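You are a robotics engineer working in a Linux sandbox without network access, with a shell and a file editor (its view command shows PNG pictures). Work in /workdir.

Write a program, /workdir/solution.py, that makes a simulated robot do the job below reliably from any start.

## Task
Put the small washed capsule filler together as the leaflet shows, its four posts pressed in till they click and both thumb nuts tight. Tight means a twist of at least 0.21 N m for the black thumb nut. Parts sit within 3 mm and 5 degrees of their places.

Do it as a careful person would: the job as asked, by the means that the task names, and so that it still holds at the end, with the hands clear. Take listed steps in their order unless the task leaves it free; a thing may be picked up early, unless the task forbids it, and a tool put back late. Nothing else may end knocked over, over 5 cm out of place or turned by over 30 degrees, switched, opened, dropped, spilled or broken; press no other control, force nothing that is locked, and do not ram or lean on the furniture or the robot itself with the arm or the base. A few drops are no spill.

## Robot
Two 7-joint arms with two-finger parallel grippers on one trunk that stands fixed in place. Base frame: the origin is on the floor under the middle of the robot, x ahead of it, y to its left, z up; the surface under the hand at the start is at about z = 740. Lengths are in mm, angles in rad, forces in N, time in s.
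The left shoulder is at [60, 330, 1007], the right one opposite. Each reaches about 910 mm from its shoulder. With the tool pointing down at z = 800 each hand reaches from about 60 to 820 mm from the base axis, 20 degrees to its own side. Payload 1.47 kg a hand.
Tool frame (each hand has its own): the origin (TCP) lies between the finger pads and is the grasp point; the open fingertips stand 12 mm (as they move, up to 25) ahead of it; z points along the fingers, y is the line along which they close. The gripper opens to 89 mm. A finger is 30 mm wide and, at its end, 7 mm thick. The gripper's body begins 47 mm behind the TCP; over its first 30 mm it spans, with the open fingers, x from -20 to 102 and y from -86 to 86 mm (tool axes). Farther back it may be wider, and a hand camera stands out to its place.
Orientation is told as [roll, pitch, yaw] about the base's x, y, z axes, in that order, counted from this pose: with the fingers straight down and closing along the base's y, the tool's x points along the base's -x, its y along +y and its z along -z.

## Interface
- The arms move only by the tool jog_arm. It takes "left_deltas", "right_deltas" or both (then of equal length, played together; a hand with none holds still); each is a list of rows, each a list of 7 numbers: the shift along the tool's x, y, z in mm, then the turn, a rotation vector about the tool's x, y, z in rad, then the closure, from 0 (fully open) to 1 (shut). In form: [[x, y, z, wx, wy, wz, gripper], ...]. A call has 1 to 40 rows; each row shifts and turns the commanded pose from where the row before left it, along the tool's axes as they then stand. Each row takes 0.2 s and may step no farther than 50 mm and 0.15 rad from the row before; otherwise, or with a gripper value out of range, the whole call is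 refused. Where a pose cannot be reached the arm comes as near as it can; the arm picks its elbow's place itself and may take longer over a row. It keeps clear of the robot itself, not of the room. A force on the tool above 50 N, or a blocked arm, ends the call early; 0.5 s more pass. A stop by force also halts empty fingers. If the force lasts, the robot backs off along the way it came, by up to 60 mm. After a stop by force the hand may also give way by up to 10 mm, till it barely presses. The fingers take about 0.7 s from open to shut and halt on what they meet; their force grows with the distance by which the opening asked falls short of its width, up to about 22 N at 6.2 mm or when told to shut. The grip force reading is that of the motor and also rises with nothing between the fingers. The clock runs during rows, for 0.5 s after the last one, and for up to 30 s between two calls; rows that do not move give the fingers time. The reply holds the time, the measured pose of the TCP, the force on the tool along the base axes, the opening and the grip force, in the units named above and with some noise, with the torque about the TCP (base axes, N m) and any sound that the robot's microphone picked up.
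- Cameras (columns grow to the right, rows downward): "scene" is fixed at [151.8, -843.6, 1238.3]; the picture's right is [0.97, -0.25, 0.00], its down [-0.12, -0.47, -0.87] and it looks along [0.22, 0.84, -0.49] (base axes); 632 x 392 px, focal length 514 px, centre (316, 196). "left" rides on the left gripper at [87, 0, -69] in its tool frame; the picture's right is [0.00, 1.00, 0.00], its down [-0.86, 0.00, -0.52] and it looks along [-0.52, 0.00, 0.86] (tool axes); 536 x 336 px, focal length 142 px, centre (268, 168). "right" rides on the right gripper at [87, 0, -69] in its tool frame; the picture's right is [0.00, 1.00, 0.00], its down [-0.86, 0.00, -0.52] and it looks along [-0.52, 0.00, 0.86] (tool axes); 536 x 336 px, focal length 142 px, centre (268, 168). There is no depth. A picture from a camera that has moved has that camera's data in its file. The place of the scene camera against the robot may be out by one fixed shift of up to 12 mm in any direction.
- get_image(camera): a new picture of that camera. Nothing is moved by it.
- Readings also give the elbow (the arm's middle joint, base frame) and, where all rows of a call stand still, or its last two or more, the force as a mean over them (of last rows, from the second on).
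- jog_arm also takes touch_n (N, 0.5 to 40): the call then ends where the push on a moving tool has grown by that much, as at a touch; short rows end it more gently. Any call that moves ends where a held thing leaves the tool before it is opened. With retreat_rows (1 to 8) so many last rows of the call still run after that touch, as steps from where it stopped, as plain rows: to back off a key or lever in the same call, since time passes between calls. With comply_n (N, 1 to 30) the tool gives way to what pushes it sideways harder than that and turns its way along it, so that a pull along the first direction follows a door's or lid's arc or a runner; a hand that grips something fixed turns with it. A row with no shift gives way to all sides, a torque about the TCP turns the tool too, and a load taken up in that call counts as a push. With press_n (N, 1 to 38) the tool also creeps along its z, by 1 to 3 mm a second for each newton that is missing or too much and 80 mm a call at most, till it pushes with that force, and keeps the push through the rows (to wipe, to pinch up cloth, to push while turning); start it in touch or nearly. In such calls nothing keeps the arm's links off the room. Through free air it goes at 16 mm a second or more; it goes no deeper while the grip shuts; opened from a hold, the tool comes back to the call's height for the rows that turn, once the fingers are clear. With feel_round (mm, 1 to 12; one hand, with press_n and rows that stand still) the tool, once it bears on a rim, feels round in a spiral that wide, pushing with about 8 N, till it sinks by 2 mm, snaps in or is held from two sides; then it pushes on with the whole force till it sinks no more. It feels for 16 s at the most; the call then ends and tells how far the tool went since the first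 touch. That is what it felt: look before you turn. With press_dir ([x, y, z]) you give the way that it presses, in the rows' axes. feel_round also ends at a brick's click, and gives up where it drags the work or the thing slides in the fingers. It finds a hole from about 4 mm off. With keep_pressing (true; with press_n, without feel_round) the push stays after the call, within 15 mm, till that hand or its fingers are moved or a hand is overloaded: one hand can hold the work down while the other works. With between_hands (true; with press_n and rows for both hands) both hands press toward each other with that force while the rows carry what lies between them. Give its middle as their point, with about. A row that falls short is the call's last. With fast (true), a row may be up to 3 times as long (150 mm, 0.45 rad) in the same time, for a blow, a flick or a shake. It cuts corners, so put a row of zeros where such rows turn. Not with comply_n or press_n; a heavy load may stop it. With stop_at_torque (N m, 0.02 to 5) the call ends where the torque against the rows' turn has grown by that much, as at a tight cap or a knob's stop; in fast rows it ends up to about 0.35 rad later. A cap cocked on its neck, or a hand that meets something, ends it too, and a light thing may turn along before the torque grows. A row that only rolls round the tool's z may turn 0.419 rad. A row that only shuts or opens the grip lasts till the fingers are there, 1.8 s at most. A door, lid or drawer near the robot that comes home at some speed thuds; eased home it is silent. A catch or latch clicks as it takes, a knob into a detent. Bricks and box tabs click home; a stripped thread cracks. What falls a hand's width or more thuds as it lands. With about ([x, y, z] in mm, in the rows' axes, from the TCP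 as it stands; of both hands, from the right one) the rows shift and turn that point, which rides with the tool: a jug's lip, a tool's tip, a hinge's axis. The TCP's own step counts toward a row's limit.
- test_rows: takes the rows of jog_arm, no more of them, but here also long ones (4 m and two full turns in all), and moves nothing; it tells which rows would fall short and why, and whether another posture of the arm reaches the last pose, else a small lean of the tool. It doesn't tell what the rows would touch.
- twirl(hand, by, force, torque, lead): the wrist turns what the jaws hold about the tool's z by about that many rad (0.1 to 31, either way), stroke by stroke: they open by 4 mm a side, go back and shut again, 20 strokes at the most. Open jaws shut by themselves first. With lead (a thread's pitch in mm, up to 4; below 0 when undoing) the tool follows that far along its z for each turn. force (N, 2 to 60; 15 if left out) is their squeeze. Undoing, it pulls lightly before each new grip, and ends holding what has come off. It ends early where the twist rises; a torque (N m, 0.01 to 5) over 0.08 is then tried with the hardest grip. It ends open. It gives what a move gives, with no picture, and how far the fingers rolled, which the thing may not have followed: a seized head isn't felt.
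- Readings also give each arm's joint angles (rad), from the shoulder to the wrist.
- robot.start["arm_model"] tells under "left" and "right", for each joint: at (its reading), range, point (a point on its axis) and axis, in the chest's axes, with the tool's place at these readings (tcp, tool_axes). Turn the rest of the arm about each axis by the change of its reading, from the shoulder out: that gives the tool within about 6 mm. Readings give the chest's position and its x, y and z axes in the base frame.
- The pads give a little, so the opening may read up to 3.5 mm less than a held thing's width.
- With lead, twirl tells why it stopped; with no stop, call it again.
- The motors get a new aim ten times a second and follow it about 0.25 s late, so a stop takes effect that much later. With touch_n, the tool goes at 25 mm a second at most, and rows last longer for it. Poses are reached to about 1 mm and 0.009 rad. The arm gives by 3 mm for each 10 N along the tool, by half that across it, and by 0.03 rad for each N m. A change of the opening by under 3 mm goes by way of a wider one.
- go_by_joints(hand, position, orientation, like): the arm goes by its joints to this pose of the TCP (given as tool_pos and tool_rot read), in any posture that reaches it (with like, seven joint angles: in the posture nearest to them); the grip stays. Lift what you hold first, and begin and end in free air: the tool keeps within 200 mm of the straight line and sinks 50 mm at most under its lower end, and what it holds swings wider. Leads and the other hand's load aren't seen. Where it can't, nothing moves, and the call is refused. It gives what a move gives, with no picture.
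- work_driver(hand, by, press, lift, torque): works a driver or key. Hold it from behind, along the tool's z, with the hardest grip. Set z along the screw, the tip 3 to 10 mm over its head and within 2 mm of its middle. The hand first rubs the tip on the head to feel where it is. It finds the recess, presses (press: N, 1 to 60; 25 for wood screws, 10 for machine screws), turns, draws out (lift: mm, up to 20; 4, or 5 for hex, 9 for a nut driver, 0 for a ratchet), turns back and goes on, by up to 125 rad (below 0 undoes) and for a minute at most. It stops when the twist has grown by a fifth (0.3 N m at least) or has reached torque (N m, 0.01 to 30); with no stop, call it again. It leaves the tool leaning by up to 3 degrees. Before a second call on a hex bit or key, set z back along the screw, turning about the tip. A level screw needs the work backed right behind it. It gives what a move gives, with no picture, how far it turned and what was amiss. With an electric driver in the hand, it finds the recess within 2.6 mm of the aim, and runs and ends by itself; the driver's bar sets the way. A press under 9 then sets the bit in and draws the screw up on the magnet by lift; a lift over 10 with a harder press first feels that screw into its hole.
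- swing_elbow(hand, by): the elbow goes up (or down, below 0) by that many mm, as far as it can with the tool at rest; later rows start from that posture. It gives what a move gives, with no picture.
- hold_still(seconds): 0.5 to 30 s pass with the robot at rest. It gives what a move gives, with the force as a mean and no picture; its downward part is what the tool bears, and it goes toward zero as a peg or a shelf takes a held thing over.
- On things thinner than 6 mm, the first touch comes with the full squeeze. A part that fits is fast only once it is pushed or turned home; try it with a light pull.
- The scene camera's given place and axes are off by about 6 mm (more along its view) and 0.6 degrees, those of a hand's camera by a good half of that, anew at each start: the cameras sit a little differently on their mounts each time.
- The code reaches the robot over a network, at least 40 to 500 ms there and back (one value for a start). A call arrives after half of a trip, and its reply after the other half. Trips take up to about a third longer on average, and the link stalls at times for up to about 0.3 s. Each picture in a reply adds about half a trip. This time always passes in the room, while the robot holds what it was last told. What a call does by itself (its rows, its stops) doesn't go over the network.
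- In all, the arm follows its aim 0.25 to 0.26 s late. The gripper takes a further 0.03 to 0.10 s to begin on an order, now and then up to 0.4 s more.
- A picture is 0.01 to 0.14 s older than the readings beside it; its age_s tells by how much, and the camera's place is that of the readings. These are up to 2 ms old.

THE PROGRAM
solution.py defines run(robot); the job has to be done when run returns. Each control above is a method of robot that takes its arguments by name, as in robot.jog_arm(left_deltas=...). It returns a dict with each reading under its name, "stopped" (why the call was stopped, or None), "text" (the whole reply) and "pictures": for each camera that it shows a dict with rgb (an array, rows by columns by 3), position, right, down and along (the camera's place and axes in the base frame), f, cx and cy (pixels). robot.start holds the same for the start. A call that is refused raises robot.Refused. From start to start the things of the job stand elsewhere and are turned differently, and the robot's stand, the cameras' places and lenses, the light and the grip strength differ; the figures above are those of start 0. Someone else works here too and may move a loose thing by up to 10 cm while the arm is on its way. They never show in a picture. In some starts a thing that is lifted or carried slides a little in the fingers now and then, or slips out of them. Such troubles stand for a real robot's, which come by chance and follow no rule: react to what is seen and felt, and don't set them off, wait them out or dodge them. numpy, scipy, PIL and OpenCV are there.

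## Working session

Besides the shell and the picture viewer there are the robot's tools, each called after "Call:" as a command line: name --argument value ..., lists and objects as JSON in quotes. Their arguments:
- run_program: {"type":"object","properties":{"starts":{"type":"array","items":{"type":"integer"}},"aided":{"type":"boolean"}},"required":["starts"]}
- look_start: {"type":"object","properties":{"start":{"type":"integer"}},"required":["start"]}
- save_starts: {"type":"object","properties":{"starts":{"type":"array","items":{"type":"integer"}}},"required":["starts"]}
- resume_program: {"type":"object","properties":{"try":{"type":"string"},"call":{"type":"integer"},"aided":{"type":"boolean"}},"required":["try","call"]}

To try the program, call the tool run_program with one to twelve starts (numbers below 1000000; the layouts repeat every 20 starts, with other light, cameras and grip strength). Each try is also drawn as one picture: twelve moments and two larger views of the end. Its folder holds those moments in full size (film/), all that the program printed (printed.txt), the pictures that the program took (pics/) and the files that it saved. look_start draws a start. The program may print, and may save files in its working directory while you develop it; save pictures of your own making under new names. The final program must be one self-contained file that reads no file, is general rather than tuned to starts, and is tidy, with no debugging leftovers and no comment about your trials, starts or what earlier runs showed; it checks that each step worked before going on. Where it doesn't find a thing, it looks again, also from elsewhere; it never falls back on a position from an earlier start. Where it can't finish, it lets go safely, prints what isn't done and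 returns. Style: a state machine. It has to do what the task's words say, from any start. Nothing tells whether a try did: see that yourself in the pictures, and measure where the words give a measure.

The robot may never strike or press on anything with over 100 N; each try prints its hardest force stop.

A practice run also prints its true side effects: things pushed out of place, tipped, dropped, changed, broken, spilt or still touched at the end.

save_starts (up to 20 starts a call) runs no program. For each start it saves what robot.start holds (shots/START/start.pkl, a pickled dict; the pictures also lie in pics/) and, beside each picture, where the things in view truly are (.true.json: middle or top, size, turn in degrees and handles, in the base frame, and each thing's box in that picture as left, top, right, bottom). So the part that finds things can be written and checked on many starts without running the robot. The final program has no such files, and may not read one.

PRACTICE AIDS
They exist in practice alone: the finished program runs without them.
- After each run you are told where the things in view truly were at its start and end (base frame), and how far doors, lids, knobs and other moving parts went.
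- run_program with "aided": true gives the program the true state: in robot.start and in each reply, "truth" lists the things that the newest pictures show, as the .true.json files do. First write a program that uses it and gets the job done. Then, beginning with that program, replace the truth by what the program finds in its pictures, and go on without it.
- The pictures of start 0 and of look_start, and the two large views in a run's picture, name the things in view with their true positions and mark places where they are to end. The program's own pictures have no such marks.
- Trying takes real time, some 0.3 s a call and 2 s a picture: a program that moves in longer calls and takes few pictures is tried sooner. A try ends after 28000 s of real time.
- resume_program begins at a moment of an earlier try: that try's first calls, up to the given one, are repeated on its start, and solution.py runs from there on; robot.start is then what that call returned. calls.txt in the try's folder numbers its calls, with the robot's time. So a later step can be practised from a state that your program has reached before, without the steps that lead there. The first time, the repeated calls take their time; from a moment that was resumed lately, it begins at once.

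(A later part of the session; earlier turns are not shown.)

```bash
cd /workdir; ls; wc -l src/*.py; free -m
```

```text
L
S
__pycache__
build.sh
core.py
dev.json
dev_tail.py
dims.py
e1.py
ed.py
fit0.py
leaflets.pkl
lib0.py
lib1.py
mount0.pkl
mounts.pkl
off.py
pics
rec.py
resume.txt
runs
shots
solution.py
src
start0
t1.py
t2.py
t3.py
t4.py
t5.py
t6.py
t7.py
t8.py
t9.py
v
v1.py
viz.py
xp.py
  122 src/a_head.py
  152 src/b_solids.py
  154 src/c_parts.py
  284 src/d_vision.py
   67 src/e_search.py
  233 src/f_bench.py
  227 src/g_arm.py
  192 src/h_plan.py
  626 src/i_job.py
 2057 total
               total        used        free      shared  buff/cache   available
Mem:            3987         355        3246          13         612        3631
Swap:              0           0           0
```

```bash
cd /workdir; cat src/a_head.py src/b_solids.py src/c_parts.py
```

```text
"""Assembles the small capsule filler in the order of its leaflet.

Lengths are in mm, angles in rad, forces in N.  A pose is a 4x4 matrix.
"""
import copy
import enum
import functools
import itertools
from dataclasses import dataclass, field, replace

import cv2
import numpy as np
from scipy import ndimage
from scipy.optimize import least_squares
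from scipy.spatial.transform import Rotation

PI = np.pi
UP = np.array([0.0, 0.0, 1.0])
HANDS = ("left", "right")


# ---------------------------------------------------------------- geometry

def frame(at=(0, 0, 0), turn=(0, 0, 0)):
    """The pose with this origin and this rotation vector (or arrays of them)."""
    at, turn = np.broadcast_arrays(np.asarray(at, float), np.asarray(turn, float))
    pose = np.zeros(at.shape[:-1] + (4, 4))
    pose[..., :3, :3] = Rotation.from_rotvec(turn.copy()).as_matrix()
    pose[..., :3, 3] = at
    pose[..., 3, 3] = 1
    return pose


def shift(x, y, z):
    return frame((x, y, z))


def about_x(angle):
    return frame(turn=(angle, 0, 0))


def about_y(angle):
    return frame(turn=(0, angle, 0))


def about_z(angle):
    return frame(turn=np.multiply.outer(angle, UP))


def inv(pose):
    return np.linalg.inv(pose)


def turned(pose, vectors):
    return np.asarray(vectors, float) @ np.swapaxes(pose[..., :3, :3], -1, -2)


def placed(pose, points):
    origin = pose[:3, 3] if pose.ndim == 2 else pose[:, None, :3, 3]
    return turned(pose, points) + origin


def moved_to(pose, at):
    pose = pose.copy()
    pose[:3, 3] = at
    return pose


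def raised(pose, by):
    return shift(0, 0, by) @ pose


def turn_of(pose):
    return Rotation.from_matrix(pose[..., :3, :3]).as_rotvec()


def norm(vectors):
    return np.linalg.norm(vectors, axis=-1)


def unit(vectors):
    return vectors / np.maximum(norm(vectors), 1e-9)[..., None]


def dot(a, b):
    return np.einsum("...i,...i->...", a, b)


def distance(a, b):
    return norm(a[:3, 3] - b[:3, 3])


def wrap(angle):
    return (angle + PI) % (2 * PI) - PI


def tilt(pose):
    """The angle between a pose's z and the vertical."""
    return np.arccos(np.clip(pose[2, 2], -1, 1))


def heading(pose):
    """The turn about the vertical that is left when a pose is stood upright."""
    return np.arctan2(pose[1, 0] - pose[0, 1], pose[0, 0] + pose[1, 1])


def level_at(pose, z):
    return frame((*pose[:2, 3], z), (0, 0, heading(pose)))


def upright(pose):
    return level_at(pose, pose[2, 3])


DOWN = about_y(PI)


def pointing_down(at, yaw):
    """The tool's pose with the fingers straight down."""
    return frame(at, (0, 0, yaw)) @ DOWN


# ---------------------------------------------------------------- solids

@dataclass(frozen=True)
class Prism:
    """An upright prism with rounded corners, in the frame of its part.  A round one may flare out toward its foot."""
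    x: float
    y: float
    half_x: float
    half_y: float
    low: float
    high: float
    radius: float = 0.0
    flare: float = 0.0

    @property
    def is_round(self):
        return self.radius == self.half_x == self.half_y

    def outline(self, z, spacing):
        """Points of the outline at this height, and its direction at each."""
        if self.is_round:
            count = int(max(8, 2 * PI * self.radius / min(spacing, 4)))
            angle = np.arange(count) * 2 * PI / count
            out = np.stack([np.cos(angle), np.sin(angle), 0 * angle], 1)
            return self.radius * out + (self.x, self.y, z), np.cross(UP, out)
        points, ways = [], []
        for side in (-1, 1):
            for step in spaced(self.half_y - self.radius, spacing):
                points.append((side * self.half_x, step, 0))
                ways.append((0, 1, 0))
            for step in spaced(self.half_x - self.radius, spacing):
                points.append((step, side * self.half_y, 0))
                ways.append((1, 0, 0))
        return np.array(points, float) + (self.x, self.y, z), np.array(ways, float)

    def flanks(self, eye, spacing):
        """Points of the upright lines along which an eye's rays graze a cylinder, or of a sharp prism's corners."""
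        if self.is_round:
            toward = np.array([eye[0] - self.x, eye[1] - self.y, 0])
            lean, toward = min(self.radius / max(norm(toward), 1e-9), 1), unit(toward)
            feet = [self.radius * (lean * toward + side * np.sqrt(1 - lean ** 2) * np.cross(UP, toward))
                    for side in (-1, 1)]
        elif self.radius == 0:
            feet = [np.array([a * self.half_x, b * self.half_y, 0]) for a in (-1, 1) for b in (-1, 1)]
        else:
            feet = []
        half = (self.high - self.low) / 2
        heights = self.low + half + spaced(half, max(spacing, half / 4))
        ways = [UP - unit(foot) * self.flare / (self.high - self.low) for foot in feet]
        points = [foot + (self.x, self.y, self.high) + (z - self.high) * way
                  for foot, way in zip(feet, ways) for z in heights]
        return np.reshape(points, (-1, 3)), np.repeat(np.reshape(ways, (-1, 3)), len(heights), 0)

    def grid(self, spacing):
        """A lattice of points that fills the prism up to its faces, and which of them lie on one."""
        half = np.array([self.half_x, self.half_y, (self.high - self.low) / 2])
        axes = [np.linspace(-h, h, int(np.ceil(2 * h / spacing)) + 1) for h in half]
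        points = np.stack(np.meshgrid(*axes), -1).reshape(-1, 3)
        outside = np.isclose(np.abs(points), half).any(1)
        if self.is_round:
            points[:, :2] *= np.minimum(1, self.radius / np.maximum(norm(points[:, :2]), 1e-9))[:, None]
        return points + (self.x, self.y, (self.low + self.high) / 2), outside


def spaced(half, spacing):
    count = int(max(1, round(2 * half / spacing)))
    return (np.arange(count) + 0.5) * 2 * half / count - half


def cylinder(x, y, radius, low, high):
    return Prism(x, y, radius, radius, low, high, radius)


def skin(prisms, spacing):
    return np.vstack([points[outside] for points, outside in (prism.grid(spacing) for prism in prisms)])


class Solids:
    """Prisms at their places in the room."""

    def __init__(self, items):
        self.items = list(items)
        prisms = [prism for prism, _ in self.items]
        middles = [pose @ shift(p.x, p.y, (p.low + p.high) / 2) for p, pose in self.items]
        self.into = inv(np.array(middles).reshape(-1, 4, 4))
        self.half = np.array([(p.half_x, p.half_y, (p.high - p.low) / 2) for p in prisms]).reshape(-1, 1, 3)
        self.radius = np.array([p.radius for p in prisms]).reshape(-1, 1)
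        self.round = np.array([p.is_round for p in prisms], bool).reshape(-1, 1)

    def gaps(self, points, steep=1.0):
        """Distances from each prism to each point, below zero inside; those along its axis count steep-fold."""
        beyond = np.abs(placed(self.into, points)) - self.half
        flat = beyond[..., :2] + self.radius[..., None]
        aside = norm(np.maximum(flat, 0)) + np.minimum(flat.max(-1), 0) - self.radius
        above = beyond[..., 2] * steep
        return np.hypot(np.maximum(aside, 0), np.maximum(above, 0)) + np.minimum(np.maximum(aside, above), 0)

    def near(self, point, reach):
        return Solids(itertools.compress(self.items, self.gaps([point])[:, 0] < reach))

    def first_hits(self, origins, ends, shrink=0.0):
        """At which share of its length each line first meets a prism; infinite where it meets none."""
        start = placed(self.into, np.atleast_2d(origins))
        way = placed(self.into, ends) - start + 1e-9
        half = self.half - shrink
        one, other = (-half - start) / way, (half - start) / way
        enter, leave = np.minimum(one, other).max(-1), np.maximum(one, other).min(-1)
        a, b = dot(way[..., :2], way[..., :2]), dot(start[..., :2], way[..., :2])
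        square = b * b - a * (dot(start[..., :2], start[..., :2]) - half[..., 0] ** 2)
        root = np.sqrt(np.maximum(square, 0))
        enter = np.where(self.round, np.maximum(enter, (-b - root) / a), enter)
        leave = np.where(self.round, np.minimum(leave, (-b + root) / a), leave)
        return np.where((enter < leave) & (enter > 0), enter, np.inf).min(0, initial=np.inf)

    def hide(self, eye, points):
        return self.first_hits(eye, points, shrink=0.3) < 1

    def heights(self, points):
        """The height of the uppermost surface at each point's x and y."""
        sky = np.asarray(points, float) * (1, 1, 0) + (0, 0, 2000)
        return 2000 - 2000 * np.minimum(self.first_hits(sky, sky * (1, 1, 0)), 1)


# ---------------------------------------------------------------- the gripper

OPEN = 89.0


def tip_depth(width):
    """How far the fingertips stand ahead of the TCP at this opening."""
    return np.sqrt(55 ** 2 - (35.5 - (OPEN - width) / 2) ** 2) - 30


def finger_prisms(width):
    tip = tip_depth(width)
    steps = [(0, 7, 0, 10), (0, 13, 10, 40), (0, 25, 36, 52), (6, 38, 48, 64), (18, 52, 59, 90)]
    return [Prism(0, side * (width + inner + outer) / 2, 15, (outer - inner) / 2, tip - far, tip - close)
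            for inner, outer, close, far in steps for side in (-1, 1)]


PALM = [Prism(0, 0, 30, 54, -70, -47), Prism(0, 0, 37, 54, -130, -70), Prism(-44, 0, 14, 18, -122, -80)]
CAMERA_BOX = [Prism(93.5, 0, 18.5, 14, -105, -65), Prism(60, 0, 25, 8, -130, -92)]
WRIST = [cylinder(0, 0, 62, -260, -130)]
BODY_SKIN = np.vstack([skin(PALM + CAMERA_BOX, 9), skin(WRIST, 25)])


@functools.lru_cache(maxsize=64)
def gripper_skin(width):
    fingers = finger_prisms(width)
    return np.vstack([skin(fingers[:4], 4), skin(fingers[4:], 8), BODY_SKIN])


# ---------------------------------------------------------------- the parts

FLIP = about_x(PI)
ON_ITS_SIDE = about_y(PI / 2)


@dataclass(eq=False)
class Shape:
    """A kind of thing.  Its frame lies in the middle of its underside, with y along its longer side.

    turns:   how many turns about its z leave it the same.
    rests:   the attitudes in which it can lie on a flat surface.
    spacing: the distance between the points that stand for its edges.
    faint:   the merit under which the pictures are taken not to show it.
    vague:   by how much the merit must rise for it to be taken to lean.
    repeats: shifts after which it looks much the same.
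    covers:  those of its prisms that are of another colour.
    """
    name: str
    colour: str
    prisms: list
    holes: list = field(default_factory=list)
    studs: list = field(default_factory=list)
    turns: int = 2
    reversible: bool = False
    rests: tuple = (np.eye(4),)
    spacing: float = 7.0
    faint: float = 0.6
    vague: float = 0.04
    repeats: tuple = ()
    covers: list = field(default_factory=list)

    def __post_init__(self):
        blended = [stud.low for stud in self.studs if stud.flare]
        rims = [prism.outline(z, self.spacing) for prism in self.prisms + self.holes for z in (prism.low, prism.high)
                if z not in blended]
        rims += [prism.outline(prism.high, self.spacing) for prism in self.studs]
        self.rims, self.rim_ways = (np.vstack(column) for column in zip(*rims))
        self.height = max(prism.high for prism in self.prisms + self.studs)
        self.middle = np.array([0, 0, self.height / 2])
        self.size = norm(self.rims - self.middle).max()
        self.skin = skin(self.prisms + self.studs, max(4, self.size / 15))
        self.skin = self.material_among(self.skin)
        cloud = np.random.default_rng(0).uniform(self.skin.min(0), self.skin.max(0), (2000, 3))
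        self.bulk = self.material_among(cloud)[:60]
        cloud = np.random.default_rng(0).uniform(self.skin.min(0) - 7, self.skin.max(0) + 7, (2000, 3))
        away = Solids(self.at(np.eye(4))).gaps(cloud).min(0)
        self.halo = cloud[(away > 3.5) & (away < 7)][:150]

    def material_among(self, points):
        inside = Solids(self.at(np.eye(4))).gaps(points).min(0) < 0.01
        hollow = Solids((hole, np.eye(4)) for hole in self.holes).gaps(points).min(0, initial=1) < 0.01
        return points[inside & ~hollow]

    def at(self, pose):
        return [(prism, pose) for prism in self.prisms + self.studs]

    def contour(self, eye):
        """All edges that might show to an eye at this place in the shape's frame."""
        flanked = self.prisms + [prism for prism in self.studs if prism.flare]
        lines = [(self.rims, self.rim_ways)] + [prism.flanks(eye, 0.6 * self.spacing) for prism in flanked]
        return tuple(np.vstack(column) for column in zip(*lines))

    def surround(self, eye):
        """Points that such an eye sees just beside the shape."""
        grown = Solids(self.at(np.eye(4))).first_hits(eye, self.halo, shrink=-2.5)
        return self.halo[np.isinf(grown)]

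    def symmetries(self):
        turns = [about_z(2 * PI * k / self.turns) for k in range(self.turns)]
        flipped = [turn @ shift(0, 0, self.height) @ FLIP for turn in turns]
        return turns + flipped if self.reversible else turns


POST_SPOTS = [(x, y) for y in (-70, 70) for x in (18, -18)]
STUD_SPOTS = [(0, -112), (0, 112)]
CAPSULE_SPOTS = [(13 * i, 13 * (j - 3.5)) for i in (-1, 0, 1) for j in range(8)]
# A plate's holes repeat, so it looks much the same when shifted by their pitch.
HOLE_PITCHES = tuple(shift(13 * i, 13 * j, 0) for i, j in [(-1, 0), (1, 0), (0, -1), (0, 1), (0, -2), (0, 2)])
BASE_TOP = 17.7
STUD_TOP = 70.0
TENON = 11.5
THREAD_PITCH = 1.25


def bores(spots, radius, high):
    return [cylinder(x, y, radius, 0, high) for x, y in spots]


def plate(name, colour, half_length, thickness, holes, **more):
    return Shape(name, colour, [Prism(0, 0, 29, half_length, 0, thickness, 6)],
                 holes + bores(POST_SPOTS, 5.3, thickness), repeats=HOLE_PITCHES, **more)


@functools.lru_cache(maxsize=None)
def stacked(layers):
    """The base as one shape with these plates, each given with the height of its underside."""
    def lifted(kind, some=((BASE, 0),) + layers):
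        return [replace(prism, low=prism.low + z, high=prism.high + z) for shape, z in some
                for prism in getattr(shape, kind)]

    covers = lifted("prisms", [(shape, z) for shape, z in layers if shape.colour != BASE.colour])
    return Shape("filler", BASE.colour, lifted("prisms"), lifted("holes"), turns=1, repeats=HOLE_PITCHES, covers=covers)


ROUND = dict(turns=24, rests=(np.eye(4), ON_ITS_SIDE))
BASE = Shape("base", "green",
             [Prism(-9, 0, 49, 130, 0, BASE_TOP, 6), Prism(-47, 0, 6, 40, BASE_TOP, 27.5)]
             + [cylinder(x, y, 3.75, BASE_TOP, STUD_TOP) for x, y in STUD_SPOTS],
             bores(POST_SPOTS, 4.1, BASE_TOP) + [Prism(-47, 0, 2.4, 36.1, BASE_TOP, 27.5)], turns=1)
POST = Shape("post", "steel", [cylinder(0, 0, 4, 0, TENON), cylinder(0, 0, 5, TENON, 79)],
             studs=[replace(cylinder(0, 0, 2.2, 79, 87), flare=2.8)], spacing=2.7, faint=0.35, vague=0.12, **ROUND)
EJECTOR = plate("ejector plate", "black", 82, 5, [], studs=[cylinder(x, y, 2.5, 5, 17) for x, y in CAPSULE_SPOTS])
SPRING = Shape("spring", "coil", [cylinder(0, 0, 7.5, 0, 20)], bores([(0, 0)], 5.7, 20), reversible=True,
               faint=0.75, vague=0.2, **ROUND)
LONG_PLATE = plate("long plate", "green", 126, 12, bores(CAPSULE_SPOTS, 3.9, 12) + bores(STUD_SPOTS, 4.3, 12))
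WASHER = Shape("washer", "steel", [cylinder(0, 0, 8, 0, 1.6)], bores([(0, 0)], 4.2, 1.6), turns=8, faint=0.5,
               vague=0.12)
NUT = Shape("thumb nut", "black", [cylinder(0, 0, 13.7, 0, 16)], bores([(0, 0)], 4, 16), reversible=True,
            faint=0.85, vague=0.08, **ROUND)
MIDDLE_PLATE = plate("middle plate", "orange", 82, 8, bores(CAPSULE_SPOTS, 4.05, 8))
CAPPING_PLATE = plate("capping plate", "green", 82, 10, bores(CAPSULE_SPOTS, 4.05, 10))
GUARD_FRAME = plate("guard frame", "cream", 82, 12, [Prism(0, 0, 21.7, 55.6, 0, 12)])
CARD = Shape("scraper card", "none", [Prism(0, 0, 1.2, 35, 0, 42), Prism(0, 0, 4, 35, 42, 53.5)], spacing=5,
             rests=(np.eye(4), about_y(PI / 2 - 0.067)), faint=0.25)
TAMPER = Shape("tamper", "blue", [Prism(0, 0, 20, 54, 8, 13, 3), Prism(0, 0, 6, 29, 13, 36, 2)],
               studs=[Prism(0, 0, 15.5, 48, 0, 8)], spacing=5)

PLATES = (EJECTOR, LONG_PLATE, MIDDLE_PLATE, CAPPING_PLATE, GUARD_FRAME)

BOARD_TOP = 12.0
BOARD = Shape("board", "none",
              [Prism(0, 0, 160, 315, 0, BOARD_TOP), Prism(-40, -225, 15, 76, BOARD_TOP, 34),
               Prism(140, 0, 10, 30, BOARD_TOP, 23)]
              + [Prism(x, y + side * 30, 28, 4, BOARD_TOP, 24) for side in (-1, 1)
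                 for x, y in [(-115, -225), (-110, 225), (-8, 225), (95, 225)]],
              studs=[cylinder(12, y, 4.5, BOARD_TOP, 21) for y in (-165, -205, -245, -285)]
              + [cylinder(62, y, radius, BOARD_TOP, top) for y in (-165, -205) for radius, top in ((5, 20), (3.5, 24))]
              + [cylinder(62, y, 3, BOARD_TOP, 18) for y in (-243, -289)],
              turns=1, spacing=12)
LEAFLET = Shape("leaflet", "cream", [Prism(1, 0, 1, 210, 0, 297)], turns=1, spacing=20)
TABLE = Prism(0, 0, 3000, 3000, -60, 0)

# Where the board's racks keep the parts, and where the leaflet is propped up behind it: where to look first.
RACKED = [(BASE, shift(60, 0, 12)), (LONG_PLATE, shift(-100, 0, 24)), (MIDDLE_PLATE, shift(-110, 225, 24)),
          (CAPPING_PLATE, shift(-8, 225, 24)), (EJECTOR, shift(95, 225, 24)), (GUARD_FRAME, shift(-115, -225, 24)),
          (TAMPER, shift(125, -225, 12)), (CARD, shift(140, 0, 12))] \
    + [(POST, shift(-40, y, 12)) for y in (-165, -205, -245, -285)] \
    + [(WASHER, shift(62, y, 20)) for y in (-165, -205)]
KIT = Shape("kit", "green", [replace(shape.prisms[0], x=shape.prisms[0].x + pose[0, 3], y=pose[1, 3], low=pose[2, 3],
                                     high=pose[2, 3] + shape.prisms[0].high) for shape, pose in RACKED[:4]], turns=1)
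PROPPED = shift(225, 10, 6) @ about_y(PI / 6)
```

```bash
cd /workdir; cat src/d_vision.py src/e_search.py
```

```text
# ---------------------------------------------------------------- pictures

def ramp(values, low, high):
    return np.clip((values - low) / (high - low), 0, 1)


def blurred(image, sigma):
    return cv2.GaussianBlur(image, (0, 0), sigma)


def sampled(image, pixels, how=cv2.INTER_LINEAR):
    """An image's values at a two-dimensional array of pixel positions; zero outside it."""
    return cv2.remap(image, pixels.astype(np.float32), None, how)


def edge_field(image, sigma):
    """Per pixel, the doubled angle of the colour gradient as a vector: long on thin clear edges, short on shading."""
    gx, gy = (cv2.Sobel(image, -1, *order) / 8 for order in ((1, 0), (0, 1)))
    xx, xy, yy = dot(gx, gx), dot(gx, gy), dot(gy, gy)
    vectors = np.stack([xx - yy, 2 * xy], -1) / (xx + yy + 10 ** 2)[..., None]
    return 1.4 * (blurred(vectors, sigma) - blurred(vectors, 2 * sigma + 3))


def doubled(normals):
    x, y = normals[..., 0], normals[..., 1]
    return np.stack([x * x - y * y, 2 * x * y], -1)


def camera_pose(picture):
    axes = np.stack([picture["right"], picture["down"], picture["along"]], 1)
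    return frame(picture["position"], Rotation.from_matrix(axes).as_rotvec())


class View:
    """A picture, the pose of its camera, and the prisms of the hand that stand in its way."""

    def __init__(self, picture, pose, blinds=()):
        self.image = blurred(picture["rgb"].astype(np.float32), 0.6)
        self.focal = picture["f"]
        self.centre = np.array([picture["cx"], picture["cy"]]) - 0.5
        self.pose = pose
        self.blinds = list(blinds)
        self.changed = self.compared = np.zeros(self.image.shape[:2], np.float32)
        self.cache = {}

    @property
    def eye(self):
        return self.pose[:3, 3]

    def without(self, shape):
        """The same view, for looking at the held shape that stands in its way."""
        view = copy.copy(self)
        view.blinds = [(prism, pose) for prism, pose in self.blinds if prism not in shape.prisms + shape.studs]
        return view

    def project(self, points, pose=None):
        pose = self.pose if pose is None else pose
        local = (points - pose[:3, 3]) @ pose[:3, :3]
        return local[..., :2] / np.maximum(local[..., 2:], 1e-3) * self.focal + self.centre

    def project_edges(self, points, ways):
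        """The pixels of edge points, and the normals of their edges in the picture."""
        pixels = self.project(points)
        along = unit(self.project(points + 0.3 * ways) - pixels)
        return pixels, along[..., ::-1] * (1, -1)

    def frames(self, pixels, border=3):
        return ((pixels > border) & (pixels < np.array(self.image.shape[1::-1]) - 1 - border)).all(-1)

    def clear_of(self, prisms):
        """Per pixel, 1 where neither the picture's rim nor any of these prisms is near."""
        mask = np.pad(np.ones(np.array(self.image.shape[:2]) - 2, np.float32), 1)
        for prism, pose in prisms:
            corners = placed(pose, prism.grid(40)[0])
            corners = corners[placed(inv(self.pose), corners)[:, 2] > 1]
            if len(corners):
                cv2.fillConvexPoly(mask, cv2.convexHull(np.clip(self.project(corners), -5e3, 5e3).astype(np.int32)), 0)
        return cv2.erode(mask, np.ones((7, 7)))

    def unblocked(self):
        if "unblocked" not in self.cache:
            self.cache["unblocked"] = self.clear_of(self.blinds)
        return self.cache["unblocked"]

    def compare(self, earlier, floor, explained):
        """Notes what differs from an earlier view from the same place, except where these prisms explain it."""
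        rows, columns = np.indices(self.image.shape[:2])
        local = np.dstack([columns - self.centre[0], rows - self.centre[1], 0 * rows + self.focal])
        rays = unit(turned(self.pose, local))
        pixels = earlier.project(self.eye + rays * (floor - self.eye[2]) / np.minimum(rays[..., 2:], -0.1))
        before = sampled(earlier.image, pixels) * np.median(self.image) / np.median(earlier.image)
        low, high = (spread(before, np.ones((3, 3))) for spread in (cv2.erode, cv2.dilate))
        self.changed = ramp(norm(self.image - np.clip(self.image, low, high)) / np.median(self.image), 0.04, 0.16)
        self.compared = self.clear_of(explained + self.blinds) * sampled(earlier.unblocked(), pixels)
        self.cache = {}

    def news(self, reach=0):
        """Per pixel, from 0 to 1, whether it can show something that an earlier view did not."""
        return 1 - self.compared * (1 - cv2.dilate(self.changed, np.ones((2 * reach + 1,) * 2)))

    def edges(self, sigma):
        if sigma not in self.cache:
            self.cache[sigma] = edge_field(self.image, sigma) * blurred(self.news(2), sigma)[..., None]
        return self.cache[sigma]

    def likeness(self, colour):
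        """Per pixel, from 0 to 1, how much it looks like this material.  Any change may be steel or bare card."""
        if self.cache.get("colour") != colour:
            like = self.material(colour) * self.news(1)
            if colour in ("steel", "none"):
                like = np.maximum(like, self.changed * self.compared)
            self.cache.update(colour=colour, likeness=blurred(like.astype(np.float32), 1.0))
        return self.cache["likeness"]

    def material(self, colour):
        red, green, blue = np.moveaxis(self.image + 8, -1, 0)
        bright = np.maximum(np.maximum(red, green), blue)
        dull = np.minimum(np.minimum(red, green), blue)
        usual = np.median(bright[:len(bright) // 2 + 30])
        grey = ramp(dull / bright, 0.5, 0.7)
        if colour == "green":
            return ramp(1 - np.maximum(red, blue) / green, 0.05, 0.25)
        if colour == "orange":
            return ramp(1 - blue / red, 0.62, 0.75) * ramp(red / usual, 0.6, 0.9)
        if colour == "blue":
            return ramp(1 - red / blue, 0.45, 0.6) * ramp(1 - green / blue, 0.2, 0.35)
        if colour == "black":
            return ramp(bright / usual, 0.75, 0.5) * grey
        if colour == "cream":
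            return ramp(dull / usual, 0.75, 1.0) * grey
        if colour == "none":
            return np.zeros_like(red)
        ground = cv2.medianBlur(np.clip(self.image, 0, 255).astype(np.uint8), 45)
        stands_out = ramp(norm(self.image - ground) / usual, 0.05, 0.25) * grey
        if colour == "steel":
            glare = np.maximum(ramp(1 - np.maximum(red, blue) / green, 0.02, 0.08), ramp(blurred(dull, 1.5), 200, 235))
            return 0.5 * stands_out * (1 - glare)
        glitter = np.sqrt(np.maximum(cv2.cornerMinEigenVal(dull / usual, 5), 0))
        return (stands_out + 2 * ramp(glitter, 0.008, 0.05) * blurred(grey, 1.0)) / 3

    def edge_near(self, pixels, normals, reach):
        """Along each normal: the way to the nearest clear edge, in pixels, and from 0 to 1 how clear it is."""
        steps = np.arange(-reach - 1, reach + 1.01, 0.25)
        profile = sampled(self.image, pixels[:, None] + steps[:, None] * normals[:, None], cv2.INTER_CUBIC)
        slope, steps = norm(profile[:, 4:] - profile[:, :-4]), steps[2:-2]
        before, here, after = slope[:, :-2], slope[:, 1:-1], slope[:, 2:]
        peaks = np.where((here >= before) & (here >= after), here, 0)
        best = np.argmax(peaks * np.exp(-0.5 * (steps[1:-1] / (0.7 * reach)) ** 2), 1)
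        a, b, c, peak = (values[np.arange(len(best)), best] for values in (before, here, after, peaks))
        way = steps[1:-1][best] + 0.125 * np.clip((a - c) / (a - 2 * b + c - 1e-6), -2, 2)
        return way, ramp(peak, 3, 25)


# ---------------------------------------------------------------- fitting shapes to pictures

def nudged(pose, shape, steps, axes):
    """A pose shifted and turned about the shape's middle by six numbers each, given along these axes."""
    pivot = moved_to(axes, placed(pose, shape.middle))
    return pivot @ frame(steps[..., :3], steps[..., 3:]) @ inv(pivot) @ pose


@dataclass
class Sight:
    """What one view can see of a shape, in the shape's frame."""
    view: View
    points: np.ndarray
    ways: np.ndarray
    bulk: np.ndarray
    halo: np.ndarray


def sights_of(shape, pose, views, others):
    """For each view that sees the shape at about this pose, the edges and the material that nothing hides."""
    sights = []
    for view in views:
        eye = placed(inv(pose), view.eye)
        points, ways = shape.contour(eye)
        room = others + view.blinds
        at, inner = placed(pose, points), placed(pose, shape.bulk)
        seen = view.frames(view.project(at)) & ~Solids(room + shape.at(pose)).hide(view.eye, at)
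        covers = [(prism, pose) for prism in shape.covers]
        bare = view.frames(view.project(inner)) & ~Solids(room + covers).hide(view.eye, inner)
        halo = shape.surround(eye)
        free = ~Solids(view.blinds).hide(view.eye, placed(pose, halo))
        if seen.sum() >= 8 and bare.any() and free.any():
            sights.append(Sight(view, points[seen], ways[seen], shape.bulk[bare], halo[free]))
    return sights


def agreement(shape, poses, sights, sigma, most=90):
    """How well the pictures bear out each pose: by the edges' directions, and by the material's look."""
    edges, looks, weights = [], [], []
    for sight in sights:
        some = np.linspace(0, len(sight.points) - 1, min(most, len(sight.points))).astype(int)
        pixels, normals = sight.view.project_edges(placed(poses, sight.points[some]), turned(poses, sight.ways[some]))
        edges.append(dot(sampled(sight.view.edges(sigma), pixels), doubled(normals)).mean(1))
        inside, beside = (sampled(sight.view.likeness(shape.colour), sight.view.project(placed(poses, cloud))).mean(1)
                          for cloud in (sight.bulk, sight.halo))
        looks.append(inside - beside)
        weights.append(len(sight.points) / norm(sight.view.eye - poses[0, :3, 3]))
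    return np.average(edges, 0, weights), np.average(looks, 0, weights)


def home_in(shape, pose, views, others, spread, axes=np.eye(4), crowd=500):
    """The pose within about this spread that the pictures bear out best, by a shrinking random search."""
    rng = np.random.default_rng(0)
    spread = np.asarray(spread, float)
    mean, cov = np.zeros(6), np.diag(spread ** 2)
    for round_, sigma in enumerate((2.5, 2.5, 2.5, 1.4, 1.4, 1.4, 0.7, 0.7, 0.7)):
        if round_ % 3 == 0:
            sights = sights_of(shape, nudged(pose, shape, mean, axes), views, others)
            if not sights:
                return pose
        steps = rng.multivariate_normal(mean, cov, crowd * (4 if round_ == 0 else 1), check_valid="ignore")
        edges, looks = agreement(shape, nudged(pose, shape, steps, axes), sights, sigma)
        merit = edges + looks - 0.003 * ((steps / spread) ** 2).sum(1)
        best = steps[np.argsort(-merit)[:crowd // 20]]
        mean, cov = best[:len(best) // 2].mean(0), 1.3 * np.cov(best.T) + 0.05 * cov
    return nudged(pose, shape, mean, axes)


def measure_edges(sight, pose, reach):
    """Where the picture shows each of the sight's edge points: pixel, normal and weight."""
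    pixels, normals = sight.view.project_edges(placed(pose, sight.points), turned(pose, sight.ways))
    way, clear = sight.view.edge_near(pixels, normals, reach)
    return pixels + way[:, None] * normals, normals, clear


def sharpen(shape, pose, views, others, spread, axes=np.eye(4)):
    """The pose that lays the shape's edges on those of the pictures to a fraction of a pixel."""
    steps = np.zeros(6)
    for reach in (2.5, 1.5, 1.5):
        now = nudged(pose, shape, steps, axes)
        sights = sights_of(shape, now, views, others)
        found = [measure_edges(sight, now, reach) for sight in sights]

        def misfit(trial):
            there = nudged(pose, shape, trial, axes)
            errors = [weight * dot(sight.view.project(placed(there, sight.points)) - pixels, normals)
                      for sight, (pixels, normals, weight) in zip(sights, found)]
            return np.concatenate([softened(error) for error in errors] + [trial / spread])

        steps = least_squares(misfit, steps, x_scale=spread, max_nfev=12).x
    return nudged(pose, shape, steps, axes)


def softened(errors):
    """Pixel errors rescaled so that least squares minds the large ones little."""
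    return np.sign(errors) * np.sqrt(np.log1p((errors / 0.5) ** 2))


def evidence(shape, pose, views, others):
    """How well the edges and the material's look bear a pose out; both zero where nothing sees it."""
    sights = sights_of(shape, pose, views, others)
    if not sights:
        return 0.0, 0.0
    edges, looks = agreement(shape, pose[None], sights, 0.7, most=1000)
    return edges[0], looks[0]


def fit_mount(shape, pose, views, tools, mount):
    """The camera's pose on the tool with which all views of a level shape at a known height agree, and its pose."""
    seen = []
    for view in views:
        rough = home_in(shape, pose, [view], [], (8, 8, 6, 0.02, 0.02, 0.03), crowd=1500)
        fine = sharpen(shape, rough, [view], [], np.array((3, 3, 3, 0.02, 0.02, 0.02)))
        seen += [(sight, tools[views.index(view)], measure_edges(sight, fine, 1.5))
                 for sight in sights_of(shape, fine, [view], [])]

    def unpack(trial):
        return mount @ frame(trial[:3], trial[3:6]), nudged(pose, shape, trial[6:], np.eye(4))

    def errors(trial):
        camera, there = unpack(trial)
        return np.concatenate([weight * dot(sight.view.project(placed(there, sight.points), tool @ camera) - pixels,
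                                            normals) for sight, tool, (pixels, normals, weight) in seen])

    scale = np.array([8, 8, 8, 0.02, 0.02, 0.02, 30, 30, 0.02, 0.002, 0.002, 0.1])
    steps = least_squares(lambda trial: np.append(errors(trial), trial / scale), np.zeros(12), x_scale=scale,
                          loss="soft_l1").x
    steps = least_squares(lambda trial: np.append(softened(errors(trial)), trial / scale), steps, x_scale=scale).x
    return unpack(steps)


# ---------------------------------------------------------------- searching the table

class PlanView:
    """Several views laid over one another on a level plane, where only what lies in that plane stays sharp."""

    def __init__(self, views, centre, half, cell, z, colour):
        axes = [middle + np.arange(-reach, reach, cell) for middle, reach in zip(centre, half)]
        self.points = np.stack(np.meshgrid(*axes, [z], indexing="ij"), -1)[:, :, 0]
        self.cell = cell
        total, weights = 0.0, 1e-12
        for view in views:
            pixels = view.project(self.points)
            weight = sampled(view.unblocked(), pixels) * (view.eye[2] - z) / norm(self.points - view.eye) ** 4
            edges = edge_field(sampled(view.image, pixels), 0.7) * sampled(view.news(2), pixels)[..., None]
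            layers = np.dstack([edges, sampled(view.likeness(colour), pixels)])
            total, weights = total + layers * weight[..., None], weights + weight
        self.layers = (total / weights[..., None]).astype(np.float32)

    def match(self, points, ways, bulk, halo):
        """For each cell, the agreement of these edges, this material and its surround when laid around it."""
        reach = int(np.abs(np.vstack([points, bulk, halo])[:, :2]).max() / self.cell) + 2
        pattern = np.zeros((2 * reach + 1, 2 * reach + 1, 3), np.float32)
        for where, layers, values in ((points, slice(0, 2), doubled(ways[:, :2] * (1, -1)) / len(points)),
                                      (bulk, slice(2, 3), 1 / len(bulk)), (halo, slice(2, 3), -1 / len(halo))):
            rows, columns = (np.round(where[:, :2] / self.cell).astype(int) + reach).T
            np.add.at(pattern[..., layers], (rows, columns), values)
        return sum(cv2.filter2D(self.layers[..., k], -1, pattern[..., k], borderType=cv2.BORDER_CONSTANT)
                   for k in range(3))


def at_rest(shape, rest):
    """The shape in this attitude, its middle over the origin and its lowest point at height zero."""
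    middle = placed(rest, shape.middle)
    return shift(-middle[0], -middle[1], -placed(rest, shape.skin)[:, 2].min()) @ rest


def seen_from_above(shape, pose):
    """The height of most edges that show from above; and those edges, the material and its surround."""
    eye = np.array([0, 0, 1e4])
    points, ways = shape.contour(placed(inv(pose), eye))
    halo = placed(pose, shape.surround(placed(inv(pose), eye)))
    points, ways = placed(pose, points), turned(pose, ways)
    seen = ~Solids(shape.at(pose)).hide(eye, points) & (np.abs(ways[:, 2]) < 0.5)
    level = np.median(points[seen, 2])
    seen &= np.abs(points[:, 2] - level) < max(5, 0.7 * level * (tilt(pose) > 1))
    return level, (points[seen], unit(ways[seen] * (1, 1, 0)), placed(pose, shape.bulk), halo)


def likely_poses(shape, rest, views, centre, half, floors, cell=2.0):
    """The poses in this attitude, on floors of these heights, at which the views look like the shape; best first."""
    pose = at_rest(shape, rest)
    level, pattern = seen_from_above(shape, pose)
    yaws = np.linspace(0, 2 * PI, 2 * int(np.clip(shape.size / cell, 8, 48)), endpoint=False)
    if shape.turns > 2 and tilt(rest) == 0:
        yaws = yaws[:1]
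    elif shape.reversible or (shape.turns == 2 and tilt(rest) == 0):
        yaws = yaws[:len(yaws) // 2]
    found = []
    for floor in floors:
        plan = PlanView(views, centre, half, cell, floor + level, shape.colour)
        merits = np.array([plan.match(*(turned(about_z(yaw), some) for some in pattern)) for yaw in yaws])
        merit, best = merits.max(0), merits.argmax(0)
        peaks = (merit == ndimage.maximum_filter(merit, int(14 / cell))) & (merit > 0.15)
        found += zip(merit[peaks], plan.points[peaks] - level * UP, yaws[best[peaks]])
    return (frame(at, yaw * UP) @ pose for _, at, yaw in sorted(found, key=lambda entry: -entry[0]))
```

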